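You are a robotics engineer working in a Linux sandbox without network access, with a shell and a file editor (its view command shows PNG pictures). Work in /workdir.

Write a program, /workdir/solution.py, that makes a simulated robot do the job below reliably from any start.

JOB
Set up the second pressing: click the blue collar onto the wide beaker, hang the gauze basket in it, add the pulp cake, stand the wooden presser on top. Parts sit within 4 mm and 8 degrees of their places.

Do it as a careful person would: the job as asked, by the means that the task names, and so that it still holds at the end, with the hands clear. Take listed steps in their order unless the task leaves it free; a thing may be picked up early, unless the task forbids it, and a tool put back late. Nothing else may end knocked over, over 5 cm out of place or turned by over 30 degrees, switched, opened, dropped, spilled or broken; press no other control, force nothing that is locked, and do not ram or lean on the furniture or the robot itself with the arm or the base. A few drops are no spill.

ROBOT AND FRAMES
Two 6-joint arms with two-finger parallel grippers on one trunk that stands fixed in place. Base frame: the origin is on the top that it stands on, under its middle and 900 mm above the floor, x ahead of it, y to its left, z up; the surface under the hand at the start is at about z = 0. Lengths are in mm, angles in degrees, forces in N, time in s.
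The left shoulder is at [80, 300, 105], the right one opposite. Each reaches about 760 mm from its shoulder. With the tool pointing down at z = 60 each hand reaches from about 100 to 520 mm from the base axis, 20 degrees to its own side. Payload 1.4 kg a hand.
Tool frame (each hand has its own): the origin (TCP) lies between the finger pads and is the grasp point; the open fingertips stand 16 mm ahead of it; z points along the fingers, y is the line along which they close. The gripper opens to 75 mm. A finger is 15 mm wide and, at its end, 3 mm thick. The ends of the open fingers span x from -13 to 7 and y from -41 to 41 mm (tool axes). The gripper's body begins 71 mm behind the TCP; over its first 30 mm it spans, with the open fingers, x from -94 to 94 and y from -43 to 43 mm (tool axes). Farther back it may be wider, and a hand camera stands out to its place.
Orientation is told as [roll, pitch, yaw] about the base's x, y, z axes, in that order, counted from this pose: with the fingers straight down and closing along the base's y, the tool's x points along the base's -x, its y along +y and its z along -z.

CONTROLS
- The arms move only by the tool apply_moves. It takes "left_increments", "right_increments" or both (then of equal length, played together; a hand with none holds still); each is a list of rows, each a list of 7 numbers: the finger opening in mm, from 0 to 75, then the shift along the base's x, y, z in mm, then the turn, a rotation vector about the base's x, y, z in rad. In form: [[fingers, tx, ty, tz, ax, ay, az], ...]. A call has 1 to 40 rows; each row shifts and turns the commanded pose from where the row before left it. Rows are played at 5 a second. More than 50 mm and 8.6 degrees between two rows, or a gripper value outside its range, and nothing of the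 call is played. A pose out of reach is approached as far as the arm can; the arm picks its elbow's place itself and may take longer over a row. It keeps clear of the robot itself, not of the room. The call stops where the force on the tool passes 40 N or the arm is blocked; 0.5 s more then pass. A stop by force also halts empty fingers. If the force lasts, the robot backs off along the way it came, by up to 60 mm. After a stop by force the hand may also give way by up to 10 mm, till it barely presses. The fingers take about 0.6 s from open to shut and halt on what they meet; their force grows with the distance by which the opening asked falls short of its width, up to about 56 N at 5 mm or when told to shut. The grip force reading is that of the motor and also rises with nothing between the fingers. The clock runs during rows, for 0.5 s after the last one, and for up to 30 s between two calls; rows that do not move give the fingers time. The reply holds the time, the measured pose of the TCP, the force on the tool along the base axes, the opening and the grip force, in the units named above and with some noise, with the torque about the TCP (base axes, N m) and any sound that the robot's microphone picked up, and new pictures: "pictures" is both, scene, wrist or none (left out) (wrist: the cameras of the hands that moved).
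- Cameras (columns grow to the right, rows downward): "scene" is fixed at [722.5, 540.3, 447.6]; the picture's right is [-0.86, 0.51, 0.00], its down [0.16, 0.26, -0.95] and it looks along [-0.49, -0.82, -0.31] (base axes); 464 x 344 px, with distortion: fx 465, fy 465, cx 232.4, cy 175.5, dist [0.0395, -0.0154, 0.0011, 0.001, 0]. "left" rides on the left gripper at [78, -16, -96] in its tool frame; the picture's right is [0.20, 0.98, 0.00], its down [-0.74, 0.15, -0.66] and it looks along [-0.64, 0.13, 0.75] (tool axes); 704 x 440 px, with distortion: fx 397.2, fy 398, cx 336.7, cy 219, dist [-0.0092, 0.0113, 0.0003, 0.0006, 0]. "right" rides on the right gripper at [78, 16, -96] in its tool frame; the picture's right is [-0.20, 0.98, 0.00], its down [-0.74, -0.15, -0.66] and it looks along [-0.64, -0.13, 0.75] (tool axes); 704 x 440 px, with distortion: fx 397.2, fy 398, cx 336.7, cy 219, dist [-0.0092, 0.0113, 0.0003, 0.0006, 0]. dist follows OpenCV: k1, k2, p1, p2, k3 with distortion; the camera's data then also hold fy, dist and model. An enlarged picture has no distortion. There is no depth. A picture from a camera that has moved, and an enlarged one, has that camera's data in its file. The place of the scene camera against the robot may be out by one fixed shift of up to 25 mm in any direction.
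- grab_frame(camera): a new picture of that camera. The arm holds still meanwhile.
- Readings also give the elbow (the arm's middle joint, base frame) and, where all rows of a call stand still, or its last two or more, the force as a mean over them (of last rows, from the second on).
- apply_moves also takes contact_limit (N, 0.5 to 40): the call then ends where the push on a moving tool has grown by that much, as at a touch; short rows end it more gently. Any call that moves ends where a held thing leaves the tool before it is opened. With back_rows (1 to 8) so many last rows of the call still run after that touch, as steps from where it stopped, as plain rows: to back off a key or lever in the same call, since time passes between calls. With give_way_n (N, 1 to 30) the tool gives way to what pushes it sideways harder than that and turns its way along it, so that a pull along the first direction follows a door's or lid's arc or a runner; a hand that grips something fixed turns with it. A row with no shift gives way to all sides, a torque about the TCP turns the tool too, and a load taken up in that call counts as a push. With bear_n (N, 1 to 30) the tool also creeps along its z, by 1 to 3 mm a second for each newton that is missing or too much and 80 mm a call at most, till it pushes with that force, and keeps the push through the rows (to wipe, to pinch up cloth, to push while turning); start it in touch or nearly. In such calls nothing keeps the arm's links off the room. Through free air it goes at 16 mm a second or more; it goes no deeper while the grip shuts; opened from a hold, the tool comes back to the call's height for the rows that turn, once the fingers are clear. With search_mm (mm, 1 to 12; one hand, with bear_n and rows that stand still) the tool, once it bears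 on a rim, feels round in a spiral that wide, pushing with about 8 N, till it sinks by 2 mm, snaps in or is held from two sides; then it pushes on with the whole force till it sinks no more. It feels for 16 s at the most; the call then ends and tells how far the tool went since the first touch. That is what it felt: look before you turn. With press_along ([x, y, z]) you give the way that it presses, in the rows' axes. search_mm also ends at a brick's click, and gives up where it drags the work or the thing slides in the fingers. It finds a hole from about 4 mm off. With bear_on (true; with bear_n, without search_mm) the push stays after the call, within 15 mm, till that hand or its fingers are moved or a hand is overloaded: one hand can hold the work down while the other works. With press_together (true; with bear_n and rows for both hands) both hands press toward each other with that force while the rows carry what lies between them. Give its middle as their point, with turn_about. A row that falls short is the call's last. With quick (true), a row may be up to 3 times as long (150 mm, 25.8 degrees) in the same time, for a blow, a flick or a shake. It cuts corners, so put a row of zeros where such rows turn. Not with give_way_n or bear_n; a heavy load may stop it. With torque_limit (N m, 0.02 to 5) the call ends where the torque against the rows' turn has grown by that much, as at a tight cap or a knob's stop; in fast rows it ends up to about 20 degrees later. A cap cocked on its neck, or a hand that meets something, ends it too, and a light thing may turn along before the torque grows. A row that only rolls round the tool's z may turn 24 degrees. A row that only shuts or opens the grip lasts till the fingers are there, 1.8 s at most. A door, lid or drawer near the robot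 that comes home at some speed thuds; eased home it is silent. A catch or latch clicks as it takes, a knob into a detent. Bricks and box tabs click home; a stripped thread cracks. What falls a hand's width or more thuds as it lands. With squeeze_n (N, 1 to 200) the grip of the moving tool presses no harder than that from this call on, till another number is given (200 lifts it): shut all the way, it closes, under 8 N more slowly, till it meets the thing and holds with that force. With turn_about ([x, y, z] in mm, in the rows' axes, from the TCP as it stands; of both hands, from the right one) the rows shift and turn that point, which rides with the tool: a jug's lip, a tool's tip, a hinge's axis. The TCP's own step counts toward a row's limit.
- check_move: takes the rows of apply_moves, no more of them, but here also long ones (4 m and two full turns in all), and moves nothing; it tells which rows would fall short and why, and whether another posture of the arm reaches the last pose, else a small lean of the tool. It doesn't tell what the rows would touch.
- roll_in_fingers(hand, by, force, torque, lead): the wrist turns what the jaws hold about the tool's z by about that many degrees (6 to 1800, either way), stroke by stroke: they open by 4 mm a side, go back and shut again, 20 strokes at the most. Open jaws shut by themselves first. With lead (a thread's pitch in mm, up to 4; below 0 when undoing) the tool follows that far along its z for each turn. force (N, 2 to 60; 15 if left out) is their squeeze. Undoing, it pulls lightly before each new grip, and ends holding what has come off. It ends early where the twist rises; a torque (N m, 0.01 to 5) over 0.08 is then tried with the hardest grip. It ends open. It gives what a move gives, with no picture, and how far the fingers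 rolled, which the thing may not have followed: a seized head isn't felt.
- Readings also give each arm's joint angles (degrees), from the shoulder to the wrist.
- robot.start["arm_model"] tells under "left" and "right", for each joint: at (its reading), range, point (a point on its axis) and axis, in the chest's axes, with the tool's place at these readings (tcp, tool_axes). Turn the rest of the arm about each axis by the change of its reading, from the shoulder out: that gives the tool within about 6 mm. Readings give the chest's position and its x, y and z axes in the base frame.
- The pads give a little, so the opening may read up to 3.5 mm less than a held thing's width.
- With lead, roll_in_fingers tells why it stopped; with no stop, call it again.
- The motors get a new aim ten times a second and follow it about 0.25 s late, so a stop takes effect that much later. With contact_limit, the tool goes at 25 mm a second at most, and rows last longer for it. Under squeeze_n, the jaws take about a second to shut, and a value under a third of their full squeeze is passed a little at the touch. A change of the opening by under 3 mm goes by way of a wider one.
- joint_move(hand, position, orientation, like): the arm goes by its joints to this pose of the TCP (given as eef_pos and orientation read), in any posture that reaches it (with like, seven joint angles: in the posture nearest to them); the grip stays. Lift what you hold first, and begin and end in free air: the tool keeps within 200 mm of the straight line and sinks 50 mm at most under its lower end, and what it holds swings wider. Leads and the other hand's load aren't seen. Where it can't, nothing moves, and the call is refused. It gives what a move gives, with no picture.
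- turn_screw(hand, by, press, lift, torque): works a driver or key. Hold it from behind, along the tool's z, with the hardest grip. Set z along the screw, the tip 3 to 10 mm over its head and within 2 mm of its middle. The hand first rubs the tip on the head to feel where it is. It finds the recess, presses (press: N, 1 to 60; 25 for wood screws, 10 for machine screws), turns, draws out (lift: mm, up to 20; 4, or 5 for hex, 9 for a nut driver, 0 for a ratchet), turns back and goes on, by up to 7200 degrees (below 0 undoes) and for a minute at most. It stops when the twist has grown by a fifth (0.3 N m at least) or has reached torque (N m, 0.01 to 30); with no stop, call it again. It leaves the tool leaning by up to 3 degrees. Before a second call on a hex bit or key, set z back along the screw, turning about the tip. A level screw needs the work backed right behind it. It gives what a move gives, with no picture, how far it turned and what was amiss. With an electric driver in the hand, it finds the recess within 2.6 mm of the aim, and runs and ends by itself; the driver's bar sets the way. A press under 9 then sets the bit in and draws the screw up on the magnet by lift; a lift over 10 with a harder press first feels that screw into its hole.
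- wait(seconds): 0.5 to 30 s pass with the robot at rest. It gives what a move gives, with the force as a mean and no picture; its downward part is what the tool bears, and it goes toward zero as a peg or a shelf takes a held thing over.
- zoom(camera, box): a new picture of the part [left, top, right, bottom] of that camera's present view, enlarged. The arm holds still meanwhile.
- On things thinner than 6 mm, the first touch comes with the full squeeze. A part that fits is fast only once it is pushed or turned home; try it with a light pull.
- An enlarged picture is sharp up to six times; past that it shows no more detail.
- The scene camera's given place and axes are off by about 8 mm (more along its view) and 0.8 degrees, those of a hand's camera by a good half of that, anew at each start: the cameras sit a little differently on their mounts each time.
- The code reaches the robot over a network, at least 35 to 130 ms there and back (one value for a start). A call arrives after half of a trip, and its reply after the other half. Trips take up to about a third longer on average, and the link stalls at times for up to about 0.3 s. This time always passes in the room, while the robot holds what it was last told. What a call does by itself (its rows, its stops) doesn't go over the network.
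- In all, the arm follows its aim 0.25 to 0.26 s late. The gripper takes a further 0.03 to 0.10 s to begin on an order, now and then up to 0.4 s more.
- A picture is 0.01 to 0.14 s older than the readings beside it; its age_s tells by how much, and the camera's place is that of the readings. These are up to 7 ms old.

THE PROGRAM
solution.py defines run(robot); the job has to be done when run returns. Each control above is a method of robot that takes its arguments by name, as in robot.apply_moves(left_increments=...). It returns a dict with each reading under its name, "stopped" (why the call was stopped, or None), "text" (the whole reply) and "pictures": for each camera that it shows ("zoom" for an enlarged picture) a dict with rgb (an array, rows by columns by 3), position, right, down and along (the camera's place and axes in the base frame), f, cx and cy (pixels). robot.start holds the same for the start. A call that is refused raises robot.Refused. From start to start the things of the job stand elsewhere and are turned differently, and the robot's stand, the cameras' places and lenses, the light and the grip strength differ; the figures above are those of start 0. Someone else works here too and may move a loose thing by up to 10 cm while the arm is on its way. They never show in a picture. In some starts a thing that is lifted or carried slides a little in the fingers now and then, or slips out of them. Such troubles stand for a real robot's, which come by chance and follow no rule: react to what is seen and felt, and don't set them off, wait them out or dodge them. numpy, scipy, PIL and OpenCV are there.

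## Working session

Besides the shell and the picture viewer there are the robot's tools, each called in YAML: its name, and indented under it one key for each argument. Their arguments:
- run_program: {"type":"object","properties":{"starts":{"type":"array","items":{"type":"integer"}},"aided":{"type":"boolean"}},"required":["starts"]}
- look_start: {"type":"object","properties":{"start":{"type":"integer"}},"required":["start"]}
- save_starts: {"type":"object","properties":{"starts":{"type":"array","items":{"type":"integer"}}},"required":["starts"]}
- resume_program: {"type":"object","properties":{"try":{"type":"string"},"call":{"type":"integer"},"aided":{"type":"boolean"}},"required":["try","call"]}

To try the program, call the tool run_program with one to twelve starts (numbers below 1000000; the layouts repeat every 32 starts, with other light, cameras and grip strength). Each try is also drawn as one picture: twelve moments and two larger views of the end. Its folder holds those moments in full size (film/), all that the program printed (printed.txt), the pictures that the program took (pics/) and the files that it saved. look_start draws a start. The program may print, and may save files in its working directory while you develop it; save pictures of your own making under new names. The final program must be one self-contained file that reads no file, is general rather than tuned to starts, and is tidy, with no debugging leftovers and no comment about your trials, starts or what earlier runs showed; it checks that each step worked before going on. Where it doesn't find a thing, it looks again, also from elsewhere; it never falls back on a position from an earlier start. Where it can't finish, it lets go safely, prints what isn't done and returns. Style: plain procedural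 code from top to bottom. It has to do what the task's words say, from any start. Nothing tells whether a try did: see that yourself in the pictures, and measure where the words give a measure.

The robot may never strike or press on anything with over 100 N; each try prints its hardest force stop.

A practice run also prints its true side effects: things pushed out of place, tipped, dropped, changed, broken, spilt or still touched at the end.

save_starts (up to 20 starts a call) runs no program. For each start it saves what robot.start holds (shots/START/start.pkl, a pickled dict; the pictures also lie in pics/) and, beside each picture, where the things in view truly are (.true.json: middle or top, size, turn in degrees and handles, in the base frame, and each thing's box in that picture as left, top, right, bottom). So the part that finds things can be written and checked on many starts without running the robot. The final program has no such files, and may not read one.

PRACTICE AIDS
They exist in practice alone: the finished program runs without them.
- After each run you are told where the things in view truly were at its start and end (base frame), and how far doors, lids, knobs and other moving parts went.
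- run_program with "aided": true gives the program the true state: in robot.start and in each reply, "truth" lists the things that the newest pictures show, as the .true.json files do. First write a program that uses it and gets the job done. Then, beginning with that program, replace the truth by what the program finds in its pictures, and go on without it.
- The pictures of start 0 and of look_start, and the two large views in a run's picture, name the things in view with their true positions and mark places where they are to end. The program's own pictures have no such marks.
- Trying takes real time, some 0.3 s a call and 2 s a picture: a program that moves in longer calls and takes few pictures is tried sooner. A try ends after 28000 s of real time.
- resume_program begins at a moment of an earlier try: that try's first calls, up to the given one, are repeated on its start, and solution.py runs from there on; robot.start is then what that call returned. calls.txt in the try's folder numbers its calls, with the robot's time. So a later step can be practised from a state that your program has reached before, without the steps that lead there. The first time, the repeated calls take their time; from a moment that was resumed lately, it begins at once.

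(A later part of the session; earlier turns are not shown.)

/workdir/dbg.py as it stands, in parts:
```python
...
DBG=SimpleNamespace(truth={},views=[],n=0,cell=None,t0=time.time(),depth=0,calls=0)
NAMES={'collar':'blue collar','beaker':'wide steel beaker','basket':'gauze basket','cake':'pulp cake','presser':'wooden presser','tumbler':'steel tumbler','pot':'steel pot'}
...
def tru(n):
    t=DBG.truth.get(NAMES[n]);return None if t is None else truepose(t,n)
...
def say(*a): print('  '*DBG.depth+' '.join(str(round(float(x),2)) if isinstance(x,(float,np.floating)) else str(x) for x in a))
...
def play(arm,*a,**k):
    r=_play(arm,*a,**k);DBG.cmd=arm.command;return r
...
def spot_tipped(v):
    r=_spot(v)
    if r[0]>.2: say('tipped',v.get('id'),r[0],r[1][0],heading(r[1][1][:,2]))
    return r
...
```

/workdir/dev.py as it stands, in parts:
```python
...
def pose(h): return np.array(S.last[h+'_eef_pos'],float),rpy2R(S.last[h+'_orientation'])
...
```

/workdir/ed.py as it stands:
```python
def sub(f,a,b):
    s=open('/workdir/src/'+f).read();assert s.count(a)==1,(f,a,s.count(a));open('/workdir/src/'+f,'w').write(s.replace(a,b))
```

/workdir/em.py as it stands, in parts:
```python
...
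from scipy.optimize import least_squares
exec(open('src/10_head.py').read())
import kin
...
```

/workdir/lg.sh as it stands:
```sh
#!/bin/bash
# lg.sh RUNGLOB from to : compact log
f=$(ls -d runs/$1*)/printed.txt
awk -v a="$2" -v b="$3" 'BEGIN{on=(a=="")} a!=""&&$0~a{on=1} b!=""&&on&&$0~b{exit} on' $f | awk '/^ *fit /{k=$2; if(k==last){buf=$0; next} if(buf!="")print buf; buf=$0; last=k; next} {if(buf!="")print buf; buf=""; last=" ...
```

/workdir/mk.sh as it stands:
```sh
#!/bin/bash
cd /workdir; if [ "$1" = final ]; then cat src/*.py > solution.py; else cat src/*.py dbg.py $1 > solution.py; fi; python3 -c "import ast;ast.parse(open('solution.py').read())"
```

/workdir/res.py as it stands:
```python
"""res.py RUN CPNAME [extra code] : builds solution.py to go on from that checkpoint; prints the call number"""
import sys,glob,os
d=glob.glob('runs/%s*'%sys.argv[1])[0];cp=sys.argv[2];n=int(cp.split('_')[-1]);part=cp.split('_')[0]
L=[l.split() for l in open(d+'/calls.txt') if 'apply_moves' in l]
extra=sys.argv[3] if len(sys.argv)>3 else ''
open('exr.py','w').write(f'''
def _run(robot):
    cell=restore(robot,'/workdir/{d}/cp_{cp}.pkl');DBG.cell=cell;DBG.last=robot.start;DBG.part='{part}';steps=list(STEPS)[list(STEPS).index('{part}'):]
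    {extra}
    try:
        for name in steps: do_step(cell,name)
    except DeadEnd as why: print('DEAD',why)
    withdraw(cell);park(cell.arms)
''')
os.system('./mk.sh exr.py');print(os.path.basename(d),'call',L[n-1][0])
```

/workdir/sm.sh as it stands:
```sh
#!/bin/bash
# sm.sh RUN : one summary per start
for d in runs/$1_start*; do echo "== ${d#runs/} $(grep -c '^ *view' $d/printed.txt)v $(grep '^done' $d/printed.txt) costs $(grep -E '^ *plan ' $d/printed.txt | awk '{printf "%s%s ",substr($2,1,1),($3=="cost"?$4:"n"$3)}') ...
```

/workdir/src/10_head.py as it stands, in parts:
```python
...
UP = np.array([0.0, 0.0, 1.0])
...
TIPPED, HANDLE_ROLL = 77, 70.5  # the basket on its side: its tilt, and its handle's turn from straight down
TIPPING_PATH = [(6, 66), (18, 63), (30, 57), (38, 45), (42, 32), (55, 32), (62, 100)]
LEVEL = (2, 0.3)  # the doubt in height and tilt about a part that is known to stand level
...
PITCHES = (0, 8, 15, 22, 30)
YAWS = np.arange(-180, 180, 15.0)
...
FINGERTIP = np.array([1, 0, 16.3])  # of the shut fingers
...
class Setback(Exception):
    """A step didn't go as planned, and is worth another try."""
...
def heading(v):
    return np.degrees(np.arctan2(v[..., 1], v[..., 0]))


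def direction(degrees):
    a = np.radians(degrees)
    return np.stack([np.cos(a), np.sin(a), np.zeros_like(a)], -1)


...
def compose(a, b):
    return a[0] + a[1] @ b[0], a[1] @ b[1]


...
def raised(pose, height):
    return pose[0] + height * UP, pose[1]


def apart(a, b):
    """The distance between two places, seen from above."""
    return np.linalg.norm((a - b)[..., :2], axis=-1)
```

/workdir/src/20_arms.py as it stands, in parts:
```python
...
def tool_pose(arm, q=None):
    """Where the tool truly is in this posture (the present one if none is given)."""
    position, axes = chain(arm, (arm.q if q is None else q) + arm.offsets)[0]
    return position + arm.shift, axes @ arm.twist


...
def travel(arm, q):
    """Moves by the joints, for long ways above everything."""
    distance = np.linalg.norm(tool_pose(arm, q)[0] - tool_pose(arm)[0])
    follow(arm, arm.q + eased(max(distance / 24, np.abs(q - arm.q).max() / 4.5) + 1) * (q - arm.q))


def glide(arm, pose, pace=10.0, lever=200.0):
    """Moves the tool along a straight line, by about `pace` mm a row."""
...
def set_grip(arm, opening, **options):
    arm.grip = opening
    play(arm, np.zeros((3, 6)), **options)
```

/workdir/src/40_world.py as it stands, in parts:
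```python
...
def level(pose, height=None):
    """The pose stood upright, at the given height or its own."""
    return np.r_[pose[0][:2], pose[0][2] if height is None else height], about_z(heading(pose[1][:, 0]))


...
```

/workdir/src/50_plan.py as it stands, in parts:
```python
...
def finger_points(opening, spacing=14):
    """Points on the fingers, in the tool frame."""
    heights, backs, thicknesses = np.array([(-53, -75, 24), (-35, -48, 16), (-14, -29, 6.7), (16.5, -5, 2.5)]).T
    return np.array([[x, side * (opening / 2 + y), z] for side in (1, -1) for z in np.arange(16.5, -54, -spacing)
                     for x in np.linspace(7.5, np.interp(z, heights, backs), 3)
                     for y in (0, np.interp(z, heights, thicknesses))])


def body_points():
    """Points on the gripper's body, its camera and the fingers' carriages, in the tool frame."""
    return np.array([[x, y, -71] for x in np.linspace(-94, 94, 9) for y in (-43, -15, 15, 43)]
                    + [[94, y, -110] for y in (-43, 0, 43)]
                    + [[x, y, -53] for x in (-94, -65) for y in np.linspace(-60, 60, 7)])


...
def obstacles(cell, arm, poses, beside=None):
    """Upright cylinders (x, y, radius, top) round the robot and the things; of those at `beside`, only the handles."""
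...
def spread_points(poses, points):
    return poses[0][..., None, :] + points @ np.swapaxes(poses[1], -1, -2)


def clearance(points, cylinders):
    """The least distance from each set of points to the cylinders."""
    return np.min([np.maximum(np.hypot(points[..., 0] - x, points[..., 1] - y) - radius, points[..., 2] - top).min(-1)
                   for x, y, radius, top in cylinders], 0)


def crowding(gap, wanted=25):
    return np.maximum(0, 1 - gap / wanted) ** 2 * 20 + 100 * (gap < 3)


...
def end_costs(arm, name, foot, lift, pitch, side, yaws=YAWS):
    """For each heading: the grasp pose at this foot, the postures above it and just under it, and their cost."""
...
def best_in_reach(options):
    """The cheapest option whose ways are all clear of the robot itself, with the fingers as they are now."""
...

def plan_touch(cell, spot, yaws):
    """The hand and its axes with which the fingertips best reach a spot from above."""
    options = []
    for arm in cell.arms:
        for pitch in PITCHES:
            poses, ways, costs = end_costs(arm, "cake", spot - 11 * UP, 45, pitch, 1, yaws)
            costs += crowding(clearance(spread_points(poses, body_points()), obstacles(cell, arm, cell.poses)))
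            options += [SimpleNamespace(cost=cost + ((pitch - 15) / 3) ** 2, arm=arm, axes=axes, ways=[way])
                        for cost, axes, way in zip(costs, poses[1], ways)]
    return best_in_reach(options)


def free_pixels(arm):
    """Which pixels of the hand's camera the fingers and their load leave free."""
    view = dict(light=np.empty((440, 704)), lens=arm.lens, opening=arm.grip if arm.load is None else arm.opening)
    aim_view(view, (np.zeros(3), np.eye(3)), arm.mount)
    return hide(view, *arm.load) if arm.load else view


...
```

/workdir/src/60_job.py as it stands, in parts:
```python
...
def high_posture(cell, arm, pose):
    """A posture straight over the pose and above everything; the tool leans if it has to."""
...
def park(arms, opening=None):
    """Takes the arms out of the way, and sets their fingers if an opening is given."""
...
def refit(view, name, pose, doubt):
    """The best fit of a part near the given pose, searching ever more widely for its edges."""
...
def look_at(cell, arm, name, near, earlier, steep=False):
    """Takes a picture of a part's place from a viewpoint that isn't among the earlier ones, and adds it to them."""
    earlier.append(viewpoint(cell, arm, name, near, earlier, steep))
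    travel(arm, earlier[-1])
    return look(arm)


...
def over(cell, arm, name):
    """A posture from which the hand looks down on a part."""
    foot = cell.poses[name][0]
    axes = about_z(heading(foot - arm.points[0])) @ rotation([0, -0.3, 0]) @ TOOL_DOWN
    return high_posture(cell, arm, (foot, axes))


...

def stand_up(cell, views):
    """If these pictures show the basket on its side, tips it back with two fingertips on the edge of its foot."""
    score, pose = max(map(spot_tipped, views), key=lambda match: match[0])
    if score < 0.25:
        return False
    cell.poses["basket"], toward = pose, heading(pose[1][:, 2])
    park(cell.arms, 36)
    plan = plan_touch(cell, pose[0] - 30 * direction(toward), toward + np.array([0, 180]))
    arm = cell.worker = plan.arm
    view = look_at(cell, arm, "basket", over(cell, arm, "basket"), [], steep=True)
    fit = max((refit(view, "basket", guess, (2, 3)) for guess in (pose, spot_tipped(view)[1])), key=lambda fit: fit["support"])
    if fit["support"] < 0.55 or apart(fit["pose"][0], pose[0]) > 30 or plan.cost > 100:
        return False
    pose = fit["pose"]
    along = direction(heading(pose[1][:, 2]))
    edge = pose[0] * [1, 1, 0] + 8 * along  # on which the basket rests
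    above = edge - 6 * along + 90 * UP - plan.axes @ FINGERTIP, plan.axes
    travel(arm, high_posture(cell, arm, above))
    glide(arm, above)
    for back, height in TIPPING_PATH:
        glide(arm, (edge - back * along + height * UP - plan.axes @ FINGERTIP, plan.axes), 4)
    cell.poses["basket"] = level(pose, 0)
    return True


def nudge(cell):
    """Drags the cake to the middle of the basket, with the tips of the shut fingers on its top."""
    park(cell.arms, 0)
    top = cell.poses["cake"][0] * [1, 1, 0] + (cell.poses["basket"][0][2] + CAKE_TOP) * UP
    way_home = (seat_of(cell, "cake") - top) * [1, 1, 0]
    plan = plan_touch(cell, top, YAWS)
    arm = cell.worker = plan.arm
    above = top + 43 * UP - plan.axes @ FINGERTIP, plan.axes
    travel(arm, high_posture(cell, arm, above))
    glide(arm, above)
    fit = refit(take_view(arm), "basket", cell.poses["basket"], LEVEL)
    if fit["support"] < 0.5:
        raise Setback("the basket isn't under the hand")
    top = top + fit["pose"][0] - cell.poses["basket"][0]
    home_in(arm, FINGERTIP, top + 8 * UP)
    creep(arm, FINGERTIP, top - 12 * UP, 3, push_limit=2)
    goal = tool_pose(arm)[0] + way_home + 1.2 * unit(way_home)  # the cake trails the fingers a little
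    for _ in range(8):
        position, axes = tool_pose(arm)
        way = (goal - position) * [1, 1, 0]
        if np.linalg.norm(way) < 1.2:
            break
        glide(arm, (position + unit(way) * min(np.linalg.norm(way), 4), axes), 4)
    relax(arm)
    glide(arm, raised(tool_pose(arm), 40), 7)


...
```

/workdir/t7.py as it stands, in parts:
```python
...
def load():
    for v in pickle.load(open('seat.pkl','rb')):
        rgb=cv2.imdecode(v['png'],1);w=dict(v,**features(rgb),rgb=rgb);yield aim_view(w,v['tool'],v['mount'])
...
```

resume_program:
  try: "036_start226"
  call: 93
  aided: true

```text
start 226: the program ran to its end; ended at 407 s after 99 calls; force stops 0; side effects: none; picture: runs/038_start226/film.png
truly, at the start (base frame, mm): wide steel beaker middle [228.0, 15.0, 40.0], turned -90.0 degrees; gauze basket middle [200.0, -159.0, 30.0], turned -93.0 degrees; pulp cake middle [394.0, -64.0, 15.0], turned -94.0 degrees; wooden presser middle [345.0, 45.0, 39.0], turned -90.0 degrees; blue collar middle [195.0, 201.0, 8.0], turned -92.0 degrees; strainer middle [446.0, 206.0, 76.0], turned -140.0 degrees; coconut pulp middle [514.0, 258.0, 67.0]; steel tumbler middle [344.0, -187.0, 53.0], turned -90.0 degrees; steel pot middle [513.0, 261.0, 50.0], turned -90.0 degrees; mixer cord middle [497.0, -223.0, 18.0]; square bowl middle [341.0, 417.0, 32.0], turned -78.0 degrees; kitchen scale tare button middle [545.0, -364.0, 19.0], slid to -0.0 (shut 0.0, open 2.0); garlic bowl middle [220.0, -330.0, 12.0], turned -90.0 degrees; chilli paste bowl middle [235.0, 397.0, 18.0], turned -90.0 degrees; square plate middle [296.0, 456.0, 8.0], turned -85.0 degrees; steel saucer middle [394.0, -64.0, 4.0], turned -94.0 degrees
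truly, at the end (base frame, mm): wide steel beaker middle [228.0, 15.0, 40.0], turned -90.0 degrees; gauze basket middle [199.0, -199.0, 32.0], turned -75.0 degrees; pulp cake middle [394.0, -64.0, 15.0], turned -94.0 degrees; wooden presser middle [345.0, 45.0, 39.0], turned -90.0 degrees; blue collar middle [245.0, -13.0, 78.0], turned -59.0 degrees; chilli paste bowl middle [235.0, 397.0, 18.0], turned -90.0 degrees; garlic bowl middle [220.0, -330.0, 12.0], turned -90.0 degrees; square bowl middle [341.0, 417.0, 32.0], turned -78.0 degrees; mixer plug middle [260.0, -573.0, 210.0], turned -180.0 degrees; steel tumbler middle [373.0, -186.0, 53.0], turned -94.0 degrees; strainer middle [446.0, 206.0, 76.0], turned -140.0 degrees; socket switch middle [182.0, -580.0, 209.0], turned to 8.0 degrees (shut -8.0, open 8.0); square plate middle [296.0, 456.0, 8.0], turned -85.0 degrees; coconut pulp middle [514.0, 258.0, 67.0]; steel pot middle [513.0, 261.0, 50.0], turned -90.0 degrees; mixer cord middle [497.0, -223.0, 18.0]
truly, parts that move: kitchen scale tare button slides from 0 (shut) to 2 (open) mm: -0 at the start, -0 to -0 on the way, -0 at the end; mixer speed dial turns from 0 (shut) to 105 (open) degrees: -0 at the start, -0 to -0 on the way, -0 at the end; mixer reset button slides from 0 (shut) to 3 (open) mm: -0 at the start, -0 to -0 on the way, -0 at the end; socket switch turns from -8 (shut) to 8 (open) degrees: 8 at the start, 8 to 8 on the way, 8 at the end
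```

```bash
cd /workdir && ./lg.sh 038_start226 "stand_up" | grep -v "^ [WH]" | cut -c1-150 | head -50
```

```text
 > stand_up t 136
 tipped 19 0.22 [545. 10.1 35.4] -49.1
 tipped 20 0.69 [244.5 -158.4 35.4] -175.99
 T 115 tip [260.7 302.4 244.7] [214.0, -193.0, 32.0] yaw -90.0 tilt 77 F [-0.2, -0.8, -1.6] tumbler [344.0, -187.0, 53.0]
 T 116 tip [257.7 -300.2 255.4] [214.0, -193.0, 32.0] yaw -90.0 tilt 77 F [-0.1, -0.6, -1.1] tumbler [344.0, -187.0, 53.0]
 > plan_touch t 148
 plan right 4.29 z [14.7 1. -55.1] y 94.01 [32.9 -3.4 125.6 46.5 96.2 27.4]
 T 117 tip [216.6 -171.1 126.9] [214.0, -193.0, 32.0] yaw -90.0 tilt 77 F [0.5, -1.3, 1.5] tumbler [344.0, -187.0, 53.0]
 T 118 tip [216.2 -170.4 127. ] [214.0, -193.0, 32.0] yaw -90.0 tilt 77 F [-0.2, -0.8, 0.9] tumbler [344.0, -187.0, 53.0]
 view 22 call 118 tcp [219.2 -172. 143. ] open 35.9 F [-0.2, -0.8, 0.9] 0.0 basket [214. -157.5 -44. ] t77
 tipped 22 0.39 [249.6 -165.9 35.4] -179.94
 fit basket seen 0.96 sup 0.71 [243.9 -157.1 36.9] tilt [-55.3 -4.3] moved [-5.8 8.8 1.5] err [29.9 0.4 80.9]
 T 119 tip [241.6 -154.6 128.8] [214.0, -193.0, 32.0] yaw -90.0 tilt 77 F [2.4, 0.6, 1.5] tumbler [344.0, -187.0, 53.0]
 T 120 tip [241.5 -156.4 87. ] [214.0, -193.0, 32.0] yaw -90.0 tilt 77 F [-0.1, 0.2, 1.8] tumbler [344.0, -187.0, 53.0]
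 T 121 tip [248.8 -154.5 74.3] [217.0, -191.0, 35.0] yaw -91.0 tilt 72 F [1.4, 1.1, 5.5] tumbler [344.0, -187.0, 53.0]
 T 122 tip [258.6 -152.9 59.6] [209.0, -195.0, 32.0] yaw -87.0 tilt 77 F [-1.9, 0.4, 0.7] tumbler [344.0, -187.0, 53.0]
 T 123 tip [260.8 -157.9 54.8] [209.0, -195.0, 32.0] yaw -87.0 tilt 77 F [-1.5, -0.9, -1.0] tumbler [344.0, -187.0, 53.0]
 T 124 tip [266.1 -160.4 43.9] [209.0, -195.0, 32.0] yaw -87.0 tilt 77 F [-0.5, 1.0, 1.2] tumbler [344.0, -187.0, 53.0]
 MISS 124 [0.2 0.2 -0.4 -1.7 0.1 0.1] F [-0.5, 1.0, 1.2]
 T 125 tip [274.6 -155.2 34.8] [209.0, -195.0, 32.0] yaw -87.0 tilt 77 F [-2.5, 1.0, 7.8] tumbler [356.0, -186.0, 53.0]
 T 126 tip [292.6 -152.7 33.1] [209.0, -195.0, 32.0] yaw -87.0 tilt 77 F [-5.1, -2.1, 2.9] tumbler [373.0, -186.0, 53.0]
 T 127 tip [299.8 -151.5 96.9] [209.0, -195.0, 32.0] yaw -87.0 tilt 77 F [-1.4, 0.2, -2.5] tumbler [373.0, -186.0, 53.0]
Trying the basket again: it had fallen over.
 > find basket t 192
 > sight basket t 198
 view 23 call 131 tcp [217.7 -185.6 147.3] open 36.2 F [1.5, -1.2, 1.5] 0.2 basket [207.1 -159.5 -44. ] t77
 view 24 call 133 tcp [230.8 -126.4 156.2] open 36.2 F [-1.4, -2.5, -2.9] 0.0 basket [207.1 -159.5 -44. ] t77
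 view 25 call 135 tcp [163.8 -182. 154.4] open 36.2 F [1.6, 0.4, 1.6] 0.1 basket [207.1 -159.5 -44. ] t77
 view 26 call 137 tcp [231.8 -268.7 152.7] open 36.2 F [0.0, 2.5, 1.8] 0.1 basket [207.1 -159.5 -44. ] t77
 < sight False
 MISS 139 [1. 1.2 -2.4 1.5 0.6 0.8] F [1.7, 0.8, 0.4]
 view 27 call 140 tcp [141.6 87.2 266.8] open 0.2 F [1.0, 1.2, 0.2] 0.0 basket [207.1 -159.5 -44. ] t77
 view 28 call 142 tcp [319.7 89. 302.8] open 0.2 F [-3.7, -0.2, -3.4] 0.1 basket [207.1 -159.5 -44. ] t77
 view 29 call 144 tcp [305.8 216.6 292. ] open 0.2 F [1.4, 0.1, 3.3] 0.0 basket [207.1 -159.5 -44. ] t77
 view 30 call 146 tcp [287.5 271.1 228.1] open 0.2 F [1.1, 0.9, 2.7] 0.0 basket [207.1 -159.5 -44. ] t77
 MISS 148 [-1.4 0.8 0.7 -1.1 -1.7 -1.5] F [1.3, -1.5, 1.3]
 view 31 call 149 tcp [131.9 -74.3 284.3] open 0.0 F [0.9, -0.3, 1.7] 14.6 basket [207.1 -159.5 -44. ] t77
 view 32 call 151 tcp [319.7 -80.6 309.6] open 0.0 F [-3.7, 0.2, -3.5] 13.9 basket [207.1 -159.5 -44. ] t77
 view 33 call 153 tcp [307.5 -219.7 308.2] open 0.0 F [1.8, 0.3, 2.7] 13.9 basket [207.1 -159.5 -44. ] t77
 view 34 call 155 tcp [286.6 -269.6 241.3] open 0.0 F [1.2, -0.9, 2.1] 14.0 basket [207.1 -159.5 -44. ] t77
 > stand_up t 314
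 tipped 32 0.23 [235.3 -149.6 35.4] -174.5
 tipped 33 0.7 [237.7 -159.5 35.4] -172.96
 T 157 tip [266.8 301.7 239.2] [209.0, -195.0, 32.0] yaw -87.0 tilt 77 F [-0.7, -0.2, -2.7] tumbler [373.0, -186.0, 53.0]
 T 158 tip [259.3 -301.5 256.1] [209.0, -195.0, 32.0] yaw -87.0 tilt 77 F [-0.3, 1.6, -1.9] tumbler [373.0, -186.0, 53.0]
 > plan_touch t 326
 plan right 4.23 z [14.6 1.8 -55.1] y 97.04 [33.7 -4.8 126.9 46.4 95.7 25.3]
 T 159 tip [207.6 -169.2 124.3] [209.0, -195.0, 32.0] yaw -87.0 tilt 77 F [0.6, -0.5, 1.6] tumbler [373.0, -186.0, 53.0]
 T 160 tip [207.6 -169.2 124.3] [209.0, -195.0, 32.0] yaw -87.0 tilt 77 F [1.0, -1.3, 1.1] tumbler [373.0, -186.0, 53.0]
 view 35 call 160 tcp [210.6 -168.7 140.3] open 36.0 F [1.0, -1.3, 1.1] 0.0 basket [207.1 -159.5 -44. ] t77
```

```bash
cd /workdir && python3 - <<'EOF'
from ed import sub
sub('60_job.py','''    plan = plan_touch(cell, pose[0] - 30 * direction(toward), toward + np.array([0, 180]))''','''    plan = plan_touch(cell, pose[0] + 30 * direction(toward) + 30 * UP, toward + np.array([0, 180]))''')
sub('60_job.py','''    above = edge - 6 * along + 90 * UP - plan.axes @ FINGERTIP, plan.axes
''','''    above = edge + 66 * along + 100 * UP - plan.axes @ FINGERTIP, plan.axes
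''')
sub('60_job.py','''    for back, height in TIPPING_PATH:
        glide(arm, (edge - back * along''','''    for ahead, height in TIPPING_PATH:
        glide(arm, (edge + ahead * along''')
sub('10_head.py','[(6, 66), (18, 63), (30, 57), (38, 45), (42, 32), (55, 32), (62, 100)]','[(64, 62), (45, 66), (30, 73), (10, 78), (-10, 80), (-30, 78), (-25, 110)]')
EOF
python3 res.py 036_start226 basket_84 "steps=['basket'];globals()['ATTEMPTS']=2;globals()['sight']=lambda *a:False;globals()['SURVEY']=SURVEY[2:3];globals()['WIDER_SURVEY']=SURVEY"
```

```text
036_start226 call 93
```

resume_program:
  try: "036_start226"
  call: 93
  aided: true

```text
start 226: the program ran to its end; ended at 288 s after 35 calls; force stops 0; side effects: none; picture: runs/039_start226/film.png
truly, at the start (base frame, mm): wide steel beaker middle [228.0, 15.0, 40.0], turned -90.0 degrees; gauze basket middle [200.0, -159.0, 30.0], turned -93.0 degrees; pulp cake middle [394.0, -64.0, 15.0], turned -94.0 degrees; wooden presser middle [345.0, 45.0, 39.0], turned -90.0 degrees; blue collar middle [195.0, 201.0, 8.0], turned -92.0 degrees; strainer middle [446.0, 206.0, 76.0], turned -140.0 degrees; coconut pulp middle [514.0, 258.0, 67.0]; steel tumbler middle [344.0, -187.0, 53.0], turned -90.0 degrees; steel pot middle [513.0, 261.0, 50.0], turned -90.0 degrees; mixer cord middle [497.0, -223.0, 18.0]; square bowl middle [341.0, 417.0, 32.0], turned -78.0 degrees; kitchen scale tare button middle [545.0, -364.0, 19.0], slid to -0.0 (shut 0.0, open 2.0); garlic bowl middle [220.0, -330.0, 12.0], turned -90.0 degrees; chilli paste bowl middle [235.0, 397.0, 18.0], turned -90.0 degrees; square plate middle [296.0, 456.0, 8.0], turned -85.0 degrees; steel saucer middle [394.0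, -64.0, 4.0], turned -94.0 degrees
truly, at the end (base frame, mm): wide steel beaker middle [228.0, 15.0, 40.0], turned -90.0 degrees; gauze basket middle [252.0, -193.0, 30.0], turned -120.0 degrees; pulp cake middle [394.0, -64.0, 15.0], turned -94.0 degrees; wooden presser middle [345.0, 45.0, 39.0], turned -90.0 degrees; blue collar middle [245.0, -13.0, 78.0], turned -59.0 degrees; chilli paste bowl middle [235.0, 397.0, 18.0], turned -90.0 degrees; garlic bowl middle [220.0, -330.0, 12.0], turned -90.0 degrees; steel tumbler middle [344.0, -187.0, 53.0], turned -90.0 degrees; mixer plug middle [260.0, -573.0, 210.0], turned -180.0 degrees; square bowl middle [341.0, 417.0, 32.0], turned -78.0 degrees; strainer middle [446.0, 206.0, 76.0], turned -140.0 degrees; socket switch middle [182.0, -580.0, 209.0], turned to 8.0 degrees (shut -8.0, open 8.0); square plate middle [296.0, 456.0, 8.0], turned -85.0 degrees; coconut pulp middle [514.0, 258.0, 67.0]; steel pot middle [513.0, 261.0, 50.0], turned -90.0 degrees; mixer cord middle [497.0, -223.0, 18.0]
truly, parts that move: kitchen scale tare button slides from 0 (shut) to 2 (open) mm: -0 at the start, -0 to -0 on the way, -0 at the end; mixer speed dial turns from 0 (shut) to 105 (open) degrees: -0 at the start, -0 to -0 on the way, -0 at the end; socket switch turns from -8 (shut) to 8 (open) degrees: 8 at the start, 8 to 8 on the way, 8 at the end
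```

```bash
cd /workdir && ./lg.sh 039_start226 "stand_up" | grep -v "^ [WH]" | cut -c1-150 | head -40
```

```text
 > stand_up t 47
 tipped 11 0.74 [243. -157.1 35.4] -175.32
 T 93 tip [257.2 299.9 244.5] [214.0, -193.0, 32.0] yaw -90.0 tilt 77 F [0.5, 0.3, 2.6] tumbler [344.0, -187.0, 53.0]
 T 94 tip [255.7 -300.3 256.4] [214.0, -193.0, 32.0] yaw -90.0 tilt 77 F [1.0, -0.3, 2.0] tumbler [344.0, -187.0, 53.0]
 > plan_touch t 52
 plan right 3.48 z [14.7 1.2 -55.1] y 94.68 [41.1 -16.6 129.4 56.9 97.8 34.9]
 T 95 tip [214.1 -166.9 128.3] [214.0, -193.0, 32.0] yaw -90.0 tilt 77 F [-0.3, -0.9, 2.7] tumbler [344.0, -187.0, 53.0]
 T 96 tip [214.1 -166.8 128.3] [214.0, -193.0, 32.0] yaw -90.0 tilt 77 F [0.7, -0.6, 1.5] tumbler [344.0, -187.0, 53.0]
 view 12 call 96 tcp [216.9 -168.3 144.3] open 35.8 F [0.7, -0.6, 1.5] 0.1 basket [214. -157.5 -44. ] t77
 tipped 12 0.37 [249.6 -163.3 35.4] -179.18
 fit basket seen 1.0 sup 0.75 [244.3 -156.9 36.8] tilt [-55.3 -4.3] moved [-5.3 6.4 1.4] err [30.3 0.6 80.8]
 T 97 tip [171.4 -162.9 129.2] [214.0, -193.0, 32.0] yaw -90.0 tilt 77 F [2.6, 0.9, 2.7] tumbler [344.0, -187.0, 53.0]
 T 98 tip [170.7 -162.8 97. ] [214.0, -193.0, 32.0] yaw -90.0 tilt 77 F [0.5, -0.4, 1.4] tumbler [344.0, -187.0, 53.0]
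 T 99 tip [172.6 -161.8 65. ] [214.0, -193.0, 32.0] yaw -90.0 tilt 77 F [0.7, 2.3, 1.0] tumbler [344.0, -187.0, 53.0]
 T 100 tip [190. -162.6 64.6] [218.0, -192.0, 33.0] yaw -93.0 tilt 71 F [-3.2, -0.7, -1.1] tumbler [344.0, -187.0, 53.0]
 T 101 tip [208.1 -158.3 72.3] [248.0, -207.0, 26.0] yaw -127.0 tilt 28 F [-3.1, -1.1, -2.6] tumbler [344.0, -187.0, 53.0]
 T 102 tip [225.2 -158.7 77. ] [252.0, -193.0, 30.0] yaw -120.0 tilt 0 F [-3.8, -1.0, -2.1] tumbler [344.0, -187.0, 53.0]
 T 103 tip [246.1 -157.1 79.5] [252.0, -193.0, 30.0] yaw -120.0 tilt 0 F [-3.7, 0.2, -1.9] tumbler [344.0, -187.0, 53.0]
 T 104 tip [267. -154.6 77.5] [252.0, -193.0, 30.0] yaw -120.0 tilt 0 F [-3.3, -0.5, -1.7] tumbler [344.0, -187.0, 53.0]
 T 105 tip [261.2 -157.2 112.8] [252.0, -193.0, 30.0] yaw -120.0 tilt 0 F [0.4, -0.9, -2.6] tumbler [344.0, -187.0, 53.0]
Trying the basket again: it had fallen over.
 > find basket t 85
 view 13 call 109 tcp [315.3 218.8 290.1] open 0.2 F [-0.5, -0.6, -2.3] 0.1 basket [269.8 -162.3 0. ] t0
 view 14 call 112 tcp [316.5 -221.1 300.2] open 0.2 F [-1.4, 0.6, -4.3] 14.1 basket [269.8 -162.3 0. ] t0
 > plan_transfer basket t 130
 plan right cost 1.9 side 1.0 pitch 15.0 pick_yaw 45.0 put_yaw 60.0
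 > pick t 134
Trying the basket again: the collar isn't where it was.
DEAD the basket didn't get to its place in 2 tries
END collar [0.3 -0.1 0. ] t0; basket [41.5 -177.1 -45. ] t0; cake [124.2 98.3 -2. ] t0; presser [75.2 207.3 -30. ] t0;
done 134 cpu 7 MB 185
```

```bash
cd /workdir && python3 - <<'EOF'
from ed import sub
s=open('src/60_job.py').read()
a=s.index('def stand_up');b=s.index('def nudge')
s=s[:a]+'''def stand_up(cell, views):
    """If these pictures show the basket on its side, pushes it back onto its foot by the top of its rim."""
    score, pose = max(map(spot_tipped, views), key=lambda match: match[0])
    if score < 0.25:
        return False
    cell.poses["basket"], toward = pose, heading(pose[1][:, 2])

    def tips(ahead, height):
        return pose[0] * [1, 1, 0] + ahead * direction(toward) + height * UP

    park(cell.arms, 36)
    plan = plan_touch(cell, "basket", tips(*RIGHTING_PATH[1]), toward + np.array([0, 180]))
    arm = cell.worker = plan.arm
    view = look_at(cell, arm, "basket", over(cell, arm, "basket"), [], steep=True)
    fits = [refit(view, "basket", guess, (2, 3)) for guess in (pose, spot_tipped(view)[1])]
    fit = max(fits, key=lambda fit: fit["support"])
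    if fit["support"] < 0.55 or apart(fit["pose"][0], pose[0]) > 30 or plan.cost > 100:
        return False
    pose, toward = fit["pose"], heading(fit["pose"][1][:, 2])
    path = [(tips(*spot) - plan.axes @ FINGERTIP, plan.axes) for spot in RIGHTING_PATH]
    travel(arm, high_posture(cell, arm, path[0]))
    for waypoint in path:
        glide(arm, waypoint, 4)
    cell.poses["basket"] = level((tips(-28, 0), pose[1]))
    return True


'''+s[b:]
open('src/60_job.py','w').write(s)
sub('60_job.py','plan_touch(cell, top, YAWS)','plan_touch(cell, "cake", top, YAWS)')
sub('10_head.py','TIPPING_PATH = [(64, 62), (45, 66), (30, 73), (10, 78), (-10, 80), (-30, 78), (-25, 110)]',
 "RIGHTING_PATH = [(74, 100), (72, 62), (53, 66), (38, 73), (18, 78), (-10, 80), (-5, 110)]  # ahead of its foot, and up")
s=open('src/50_plan.py').read()
a=s.index('def plan_touch');b=s.index('def free_pixels')
s=s[:a]+'''def plan_touch(cell, name, spot, yaws):
    """The hand and its axes with which the fingertips best reach a spot at this part from above."""
    options = []
    for arm in cell.arms:
        around = obstacles(cell, arm, cell.poses, cell.poses[name][0])
        for pitch in PITCHES:
            poses, ways, costs = end_costs(arm, "cake", spot - 11 * UP, 45, pitch, 1, yaws)
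            costs += crowding(clearance(spread_points(poses, body_points()), obstacles(cell, arm, cell.poses)))
            costs += crowding(clearance(spread_points(poses, finger_points(arm.grip)), around), 12)
            options += [SimpleNamespace(cost=cost + ((pitch - 15) / 3) ** 2, arm=arm, axes=axes, ways=[way])
                        for cost, axes, way in zip(costs, poses[1], ways)]
    return best_in_reach(options)


'''+s[b:]
open('src/50_plan.py','w').write(s)
EOF
cat > exd.py <<'EOF'

# practice only: let go of each part at some point of its lift
DROPS={'collar':1,'basket':2,'cake':1,'presser':1}
_rng=np.random.default_rng(int(time.time()*1000)%100000+os.getpid())
_pick2=pick
def pick(cell,plan):
    _pick2(cell,plan);arm=plan.arm
    if DROPS[plan.name]>0 and plan.start[0][2]<20:
        DROPS[plan.name]-=1;foot=compose(tool_pose(arm),arm.load[1])[0][2];h=_rng.uniform(40,foot)
        glide(arm,raised(tool_pose(arm),h-foot),12)
        set_grip(arm,arm.opening+4);play(arm,[np.r_[0,0,10,0,0,0]]*2+[np.zeros(6)]*3);set_grip(arm,0,pictures='wrist');arm.command=arm.command
        t=DBG.truth[NAMES[plan.name]];say('DROP',plan.name,'from',round(h),'at',t['centre'],'tilt',t['tilt'],'moved',round(float(apart(tru(plan.name),plan.start[0]))))
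        raise Setback('test drop')
EOF
./mk.sh exd.py; sed -i 's/grep -E "^END|Trying|CRASH/grep -E "^END|DROP|stand_up|Trying|CRASH/; s/| cut -c1-170/| grep -v "test drop" | cut -c1-170/' sm.sh; cat sm.sh | tail -1
```

```text
for d in runs/$1_start*; do echo "== ${d#runs/} $(grep -c '^ *view' $d/printed.txt)v $(grep '^done' $d/printed.txt) costs $(grep -E '^ *plan ' $d/printed.txt | awk '{printf "%s%s ",substr($2,1,1),($3=="cost"?$4:"n"$3)}')"; grep -E "^END|DROP|stand_up|Trying|CRASH|Giving|Stopped while|Error|DIP" $d/printed.txt | sed 's/  */ /g; s/\[ /[/g; s/; the commanded pose is now the measured one//' | grep -v "test drop" | cut -c1-170; done
```

run_program:
  starts: [232,233,234,235,236,237]
  aided: true

```text
start 232: the program ran to its end; ended at 767 s after 450 calls; force stops 0; side effects: none; picture: runs/040_start232/film.png
truly, at the start (base frame, mm): wide steel beaker middle [228.0, 15.0, 40.0], turned -90.0 degrees; gauze basket middle [182.0, -175.0, 30.0], turned -105.0 degrees; pulp cake middle [372.0, -66.0, 15.0], turned -100.0 degrees; wooden presser middle [345.0, 45.0, 39.0], turned -90.0 degrees; blue collar middle [230.0, 189.0, 8.0], turned -164.0 degrees; strainer middle [446.0, 206.0, 76.0], turned -140.0 degrees; coconut pulp middle [511.0, 259.0, 67.0]; steel tumbler middle [344.0, -187.0, 53.0], turned -90.0 degrees; steel pot middle [513.0, 261.0, 50.0], turned -90.0 degrees; mixer cord middle [497.0, -223.0, 18.0]; square bowl middle [341.0, 417.0, 32.0], turned -78.0 degrees; kitchen scale tare button middle [545.0, -364.0, 19.0], slid to -0.0 (shut 0.0, open 2.0); garlic bowl middle [220.0, -330.0, 12.0], turned -90.0 degrees; chilli paste bowl middle [235.0, 397.0, 18.0], turned -90.0 degrees; square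 plate middle [296.0, 456.0, 8.0], turned -85.0 degrees; steel saucer middle [372.0, -66.0, 4.0], turned -100.0 degrees
truly, at the end (base frame, mm): wide steel beaker middle [228.0, 15.0, 40.0], turned -90.0 degrees; gauze basket middle [226.0, 49.0, 75.0], turned 91.0 degrees; wooden presser middle [228.0, 14.0, 114.0], turned -88.0 degrees; blue collar middle [198.0, 27.0, 78.0], turned 158.0 degrees; peeled garlic clove middle [230.0, -331.0, 8.0]; garlic bowl middle [220.0, -330.0, 12.0], turned -90.0 degrees; peeled garlic clove middle [210.0, -328.0, 8.0]; steel tumbler middle [344.0, -187.0, 53.0], turned -90.0 degrees; chilli paste bowl middle [235.0, 397.0, 18.0], turned -90.0 degrees; square bowl middle [341.0, 417.0, 32.0], turned -78.0 degrees; strainer middle [445.0, 208.0, 76.0], turned -141.0 degrees; square plate middle [296.0, 456.0, 8.0], turned -85.0 degrees; coconut pulp middle [511.0, 261.0, 67.0]; steel pot middle [513.0, 261.0, 50.0], turned -90.0 degrees; mixer cord middle [497.0, -223.0, 18.0]; steel saucer middle [368.0, -69.0, 4.0], turned -102.0 degrees
truly, parts that move: kitchen scale tare button slides from 0 (shut) to 2 (open) mm: -0 at the start, -0 to -0 on the way, -0 at the end; mixer reset button slides from 0 (shut) to 3 (open) mm: -0 at the start, -0 to -0 on the way, -0 at the end; mixer speed dial turns from 0 (shut) to 105 (open) degrees: -0 at the start, -0 to -0 on the way, -0 at the end; socket switch turns from -8 (shut) to 8 (open) degrees: 8 at the start, 8 to 8 on the way, 8 at the end

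start 233: the program ran to its end; ended at 757 s after 408 calls; force stops 0; side effects: none; picture: runs/040_start233/film.png
truly, at the start (base frame, mm): wide steel beaker middle [228.0, -185.0, 40.0], turned -90.0 degrees; gauze basket middle [211.0, -354.0, 30.0], turned -94.0 degrees; pulp cake middle [383.0, -283.0, 15.0], turned -88.0 degrees; wooden presser middle [345.0, -155.0, 39.0], turned -90.0 degrees; blue collar middle [135.0, -9.0, 8.0], turned 93.0 degrees; steel saucer middle [383.0, -283.0, 4.0], turned -88.0 degrees; square bowl middle [341.0, 217.0, 32.0], turned -78.0 degrees; steel tumbler middle [344.0, -387.0, 53.0], turned -90.0 degrees; mixer speed dial middle [524.0, -256.0, 89.0], turned to -0.0 degrees (shut 0.0, open 105.0); square plate middle [296.0, 256.0, 8.0], turned -85.0 degrees; teaspoon middle [500.0, 365.0, 7.0], turned -6.0 degrees; mixer cord middle [497.0, -423.0, 18.0]; chilli paste bowl middle [235.0, 197.0, 18.0], turned -90.0 degrees; mixer grinder middle [628.0, -302.0, 100.0], turned -132.0 degrees; mixer coupler middle [628.0, -302.0, 184.0], turned to -0.0 degrees (shut 0.0, open 360.0); coconut pulp middle [511.0, 60.0, 67.0]
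truly, at the end (base frame, mm): wide steel beaker middle [228.0, -185.0, 40.0], turned -90.0 degrees; gauze basket middle [237.0, -220.0, 75.0], turned -75.0 degrees; wooden presser middle [574.0, -39.0, 25.0], turned 78.0 degrees; blue collar middle [232.0, -152.0, 78.0], turned 84.0 degrees; steel tumbler middle [344.0, -387.0, 53.0], turned -90.0 degrees; square bowl middle [341.0, 217.0, 32.0], turned -78.0 degrees; square plate middle [296.0, 256.0, 8.0], turned -85.0 degrees; chilli paste bowl middle [235.0, 197.0, 18.0], turned -90.0 degrees; steel saucer middle [383.0, -283.0, 4.0], turned -88.0 degrees; mixer speed dial middle [524.0, -256.0, 89.0], turned to -0.0 degrees (shut 0.0, open 105.0); peeled garlic clove middle [210.0, -528.0, 8.0]; garlic bowl middle [220.0, -530.0, 12.0], turned -90.0 degrees; peeled garlic clove middle [230.0, -531.0, 8.0]; mixer cord middle [497.0, -423.0, 18.0]; teaspoon middle [500.0, 365.0, 7.0], turned -6.0 degrees; mixer coupler middle [628.0, -302.0, 184.0], turned to -0.0 degrees (shut 0.0, open 360.0)
truly, parts that move: mixer speed dial turns from 0 (shut) to 105 (open) degrees: -0 at the start, -0 to -0 on the way, -0 at the end; mixer coupler turns from 0 (shut) to 360 (open) degrees: -0 at the start, -0 to -0 on the way, -0 at the end; kitchen scale tare button slides from 0 (shut) to 2 (open) mm: -0 at the start, -0 to -0 on the way, -0 at the end; mixer reset button slides from 0 (shut) to 3 (open) mm: -0 at the start, -0 to -0 on the way, -0 at the end

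start 234: the program ran to its end; ended at 827 s after 455 calls; force stops 0; side effects: none; picture: runs/040_start234/film.png
truly, at the start (base frame, mm): wide steel beaker middle [228.0, 15.0, 40.0], turned -90.0 degrees; gauze basket middle [165.0, -159.0, 30.0], turned -98.0 degrees; pulp cake middle [379.0, -52.0, 15.0], turned -87.0 degrees; wooden presser middle [345.0, 45.0, 39.0], turned -90.0 degrees; blue collar middle [238.0, 193.0, 8.0], turned 16.0 degrees; strainer middle [445.0, 206.0, 76.0], turned -140.0 degrees; coconut pulp middle [510.0, 259.0, 67.0]; steel tumbler middle [344.0, -187.0, 53.0], turned -90.0 degrees; steel pot middle [513.0, 261.0, 50.0], turned -90.0 degrees; mixer cord middle [497.0, -223.0, 18.0]; square bowl middle [341.0, 417.0, 32.0], turned -78.0 degrees; kitchen scale tare button middle [545.0, -364.0, 19.0], slid to -0.0 (shut 0.0, open 2.0); garlic bowl middle [220.0, -330.0, 12.0], turned -90.0 degrees; chilli paste bowl middle [235.0, 397.0, 18.0], turned -90.0 degrees; square plate middle [296.0, 456.0, 8.0], turned -85.0 degrees; steel saucer middle [379.0, -52.0, 4.0], turned -87.0 degrees
truly, at the end (base frame, mm): wide steel beaker middle [228.0, 15.0, 40.0], turned -90.0 degrees; gauze basket middle [201.0, -7.0, 75.0], turned -143.0 degrees; wooden presser middle [229.0, 15.0, 114.0], turned -120.0 degrees; blue collar middle [219.0, 46.0, 78.0], turned 106.0 degrees; peeled garlic clove middle [230.0, -331.0, 8.0]; garlic bowl middle [220.0, -330.0, 12.0], turned -90.0 degrees; peeled garlic clove middle [210.0, -328.0, 8.0]; steel tumbler middle [344.0, -187.0, 53.0], turned -90.0 degrees; mixer plug middle [260.0, -573.0, 210.0], turned -180.0 degrees; chilli paste bowl middle [235.0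, 397.0, 18.0], turned -90.0 degrees; square bowl middle [341.0, 417.0, 32.0], turned -78.0 degrees; strainer middle [445.0, 206.0, 76.0], turned -140.0 degrees; square plate middle [296.0, 456.0, 8.0], turned -85.0 degrees; coconut pulp middle [510.0, 259.0, 67.0]; mixer cord middle [497.0, -223.0, 18.0]; steel pot middle [513.0, 261.0, 50.0], turned -90.0 degrees
truly, parts that move: kitchen scale tare button slides from 0 (shut) to 2 (open) mm: -0 at the start, -0 to -0 on the way, -0 at the end; mixer coupler turns from 0 (shut) to 360 (open) degrees: -0 at the start, -0 to -0 on the way, -0 at the end; mixer reset button slides from 0 (shut) to 3 (open) mm: -0 at the start, -0 to -0 on the way, -0 at the end; mixer speed dial turns from 0 (shut) to 105 (open) degrees: -0 at the start, -0 to -0 on the way, -0 at the end

start 235: the program ran to its end; ended at 510 s after 245 calls; force stops 0; side effects: none; picture: runs/040_start235/film.png
truly, at the start (base frame, mm): wide steel beaker middle [228.0, 115.0, 40.0], turned -90.0 degrees; gauze basket middle [163.0, -118.0, 30.0], turned -178.0 degrees; pulp cake middle [388.0, 56.0, 15.0], turned -94.0 degrees; wooden presser middle [165.0, -6.0, 39.0], turned 153.0 degrees; blue collar middle [250.0, 301.0, 8.0], turned 5.0 degrees; strainer middle [445.0, 308.0, 76.0], turned -141.0 degrees; coconut pulp middle [510.0, 360.0, 67.0]; steel pot middle [513.0, 361.0, 50.0], turned -90.0 degrees; kitchen scale tare button middle [545.0, -264.0, 19.0], slid to -0.0 (shut 0.0, open 2.0); peeled garlic clove middle [230.0, -231.0, 8.0]; garlic bowl middle [220.0, -230.0, 12.0], turned -90.0 degrees; mixer cord middle [497.0, -123.0, 18.0]; steel tumbler middle [344.0, -87.0, 53.0], turned -90.0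 degrees; peeled garlic clove middle [210.0, -228.0, 8.0]; kitchen scale middle [600.0, -350.0, 9.0], turned 180.0 degrees; square bowl middle [341.0, 517.0, 32.0], turned -78.0 degrees
truly, at the end (base frame, mm): wide steel beaker middle [228.0, 115.0, 40.0], turned -90.0 degrees; gauze basket middle [232.0, -218.0, 38.0], turned -95.0 degrees; pulp cake middle [388.0, 56.0, 15.0], turned -94.0 degrees; wooden presser middle [165.0, -6.0, 39.0], turned 153.0 degrees; blue collar middle [258.0, 127.0, 78.0], turned 22.0 degrees; mixer plug middle [260.0, -473.0, 210.0], turned -180.0 degrees; socket switch middle [182.0, -480.0, 209.0], turned to 8.0 degrees (shut -8.0, open 8.0); peeled garlic clove middle [231.0, -263.0, 8.0]; garlic bowl middle [223.0, -254.0, 12.0], turned -110.0 degrees; peeled garlic clove middle [211.0, -250.0, 8.0]; strainer middle [445.0, 308.0, 76.0], turned -141.0 degrees; steel tumbler middle [344.0, -87.0, 53.0], turned -90.0 degrees; coconut pulp middle [510.0, 360.0, 67.0]; steel pot middle [513.0, 361.0, 50.0], turned -90.0 degrees; square plate middle [296.0, 556.0, 8.0], turned -85.0 degrees; steel saucer middle [388.0, 56.0, 4.0], turned -94.0 degrees
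truly, parts that move: kitchen scale tare button slides from 0 (shut) to 2 (open) mm: -0 at the start, -0 to -0 on the way, -0 at the end; socket switch turns from -8 (shut) to 8 (open) degrees: 8 at the start, 8 to 8 on the way, 8 at the end; top right counter unit drawer slides from 0 (shut) to 475 (open) mm: 0 at the start, 0 to 0 on the way, 0 at the end; mixer speed dial turns from 0 (shut) to 105 (open) degrees: -0 at the start, -0 to -0 on the way, -0 at the end; mixer reset button slides from 0 (shut) to 3 (open) mm: -0 at the start, -0 to -0 on the way, -0 at the end; second right counter unit drawer slides from 0 (shut) to 475 (open) mm: 0 at the start, 0 to 0 on the way, 0 at the end; mixer coupler turns from 0 (shut) to 360 (open) degrees: -0 at the start, -0 to -0 on the way, -0 at the end

start 236: the program ran to its end; ended at 640 s after 360 calls; force stops 0; side effects: none; picture: runs/040_start236/film.png
truly, at the start (base frame, mm): wide steel beaker middle [175.0, -61.0, 40.0], turned 94.0 degrees; gauze basket middle [190.0, -246.0, 30.0], turned -91.0 degrees; pulp cake middle [367.0, -183.0, 15.0], turned -96.0 degrees; wooden presser middle [345.0, -55.0, 39.0], turned -90.0 degrees; blue collar middle [168.0, 128.0, 8.0], turned 171.0 degrees; steel tumbler middle [344.0, -287.0, 53.0], turned -90.0 degrees; square bowl middle [341.0, 317.0, 32.0], turned -78.0 degrees; mixer cord middle [497.0, -323.0, 18.0]; square plate middle [296.0, 356.0, 8.0], turned -85.0 degrees; steel saucer middle [367.0, -183.0, 4.0], turned -96.0 degrees; strainer middle [447.0, 106.0, 76.0], turned -139.0 degrees; coconut pulp middle [511.0, 160.0, 67.0]; chilli paste bowl middle [235.0, 297.0, 18.0], turned -90.0 degrees; steel pot middle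 [513.0, 161.0, 50.0], turned -90.0 degrees; mixer speed dial middle [524.0, -156.0, 89.0], turned to -0.0 degrees (shut 0.0, open 105.0); teaspoon middle [500.0, 465.0, 7.0], turned -6.0 degrees
truly, at the end (base frame, mm): wide steel beaker middle [175.0, -61.0, 40.0], turned 94.0 degrees; gauze basket middle [205.0, -80.0, 75.0], turned -34.0 degrees; pulp cake middle [176.0, -59.0, 62.0], turned -22.0 degrees; wooden presser middle [176.0, -60.0, 114.0], turned -72.0 degrees; blue collar middle [145.0, -75.0, 78.0], turned -155.0 degrees; steel tumbler middle [344.0, -287.0, 53.0], turned -90.0 degrees; chilli paste bowl middle [235.0, 297.0, 18.0], turned -90.0 degrees; square bowl middle [341.0, 317.0, 32.0], turned -78.0 degrees; square plate middle [296.0, 356.0, 8.0], turned -85.0 degrees; peeled garlic clove middle [230.0, -431.0, 8.0]; garlic bowl middle [220.0, -430.0, 12.0], turned -90.0 degrees; peeled garlic clove middle [210.0, -428.0, 8.0]; steel saucer middle [367.0, -183.0, 4.0], turned -96.0 degrees; strainer middle [447.0, 106.0, 76.0], turned -139.0 degrees; mixer cord middle [497.0, -323.0, 18.0]; mixer speed dial middle [524.0, -156.0, 89.0], turned to -0.0 degrees (shut 0.0, open 105.0)
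truly, parts that move: mixer speed dial turns from 0 (shut) to 105 (open) degrees: -0 at the start, -0 to -0 on the way, -0 at the end; mixer reset button slides from 0 (shut) to 3 (open) mm: -0 at the start, -0 to -0 on the way, -0 at the end

start 237: the program ran to its end; ended at 472 s after 209 calls; force stops 0; side effects: none; picture: runs/040_start237/film.png
truly, at the start (base frame, mm): wide steel beaker middle [163.0, 11.0, 40.0], turned -104.0 degrees; gauze basket middle [151.0, -146.0, 30.0], turned 166.0 degrees; pulp cake middle [350.0, -67.0, 15.0], turned -56.0 degrees; wooden presser middle [345.0, 45.0, 39.0], turned -90.0 degrees; blue collar middle [252.0, 203.0, 8.0], turned -106.0 degrees; strainer middle [446.0, 206.0, 76.0], turned -140.0 degrees; coconut pulp middle [511.0, 258.0, 67.0]; steel tumbler middle [344.0, -187.0, 53.0], turned -90.0 degrees; steel pot middle [513.0, 261.0, 50.0], turned -90.0 degrees; mixer cord middle [497.0, -223.0, 18.0]; square bowl middle [341.0, 417.0, 32.0], turned -78.0 degrees; kitchen scale tare button middle [545.0, -364.0, 19.0], slid to -0.0 (shut 0.0, open 2.0); garlic bowl middle [220.0, -330.0, 12.0], turned -90.0 degrees; chilli paste bowl middle [235.0, 397.0, 18.0], turned -90.0 degrees; square plate middle [296.0, 456.0, 8.0], turned -85.0 degrees; steel saucer middle [350.0, -67.0, 4.0], turned -56.0 degrees
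truly, at the end (base frame, mm): wide steel beaker middle [119.0, -49.0, 40.0], turned -104.0 degrees; gauze basket middle [126.0, -130.0, 48.0], turned 164.0 degrees; pulp cake middle [350.0, -67.0, 15.0], turned -56.0 degrees; wooden presser middle [345.0, 45.0, 39.0], turned -90.0 degrees; blue collar middle [93.0, -69.0, 78.0], turned -143.0 degrees; chilli paste bowl middle [235.0, 397.0, 18.0], turned -90.0 degrees; garlic bowl middle [220.0, -330.0, 12.0], turned -90.0 degrees; steel tumbler middle [344.0, -187.0, 53.0], turned -90.0 degrees; square bowl middle [341.0, 417.0, 32.0], turned -78.0 degrees; mixer plug middle [260.0, -573.0, 210.0], turned -180.0 degrees; strainer middle [446.0, 206.0, 76.0], turned -140.0 degrees; square plate middle [296.0, 456.0, 8.0], turned -85.0 degrees; coconut pulp middle [511.0, 258.0, 67.0]; steel pot middle [513.0, 261.0, 50.0], turned -90.0 degrees; mixer cord middle [497.0, -223.0, 18.0]; steel saucer middle [350.0, -67.0, 4.0], turned -56.0 degrees
truly, parts that move: kitchen scale tare button slides from 0 (shut) to 2 (open) mm: -0 at the start, -0 to -0 on the way, -0 at the end; mixer speed dial turns from 0 (shut) to 105 (open) degrees: -0 at the start, -0 to -0 on the way, -0 at the end; mixer coupler turns from 0 (shut) to 360 (open) degrees: -0 at the start, -0 to -0 on the way, -0 at the end; top right counter unit drawer slides from 0 (shut) to 475 (open) mm: 0 at the start, 0 to 0 on the way, 0 at the end; mixer reset button slides from 0 (shut) to 3 (open) mm: -0 at the start, -0 to -0 on the way, -0 at the end; socket switch turns from -8 (shut) to 8 (open) degrees: 8 at the start, 8 to 8 on the way, 8 at the end
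```

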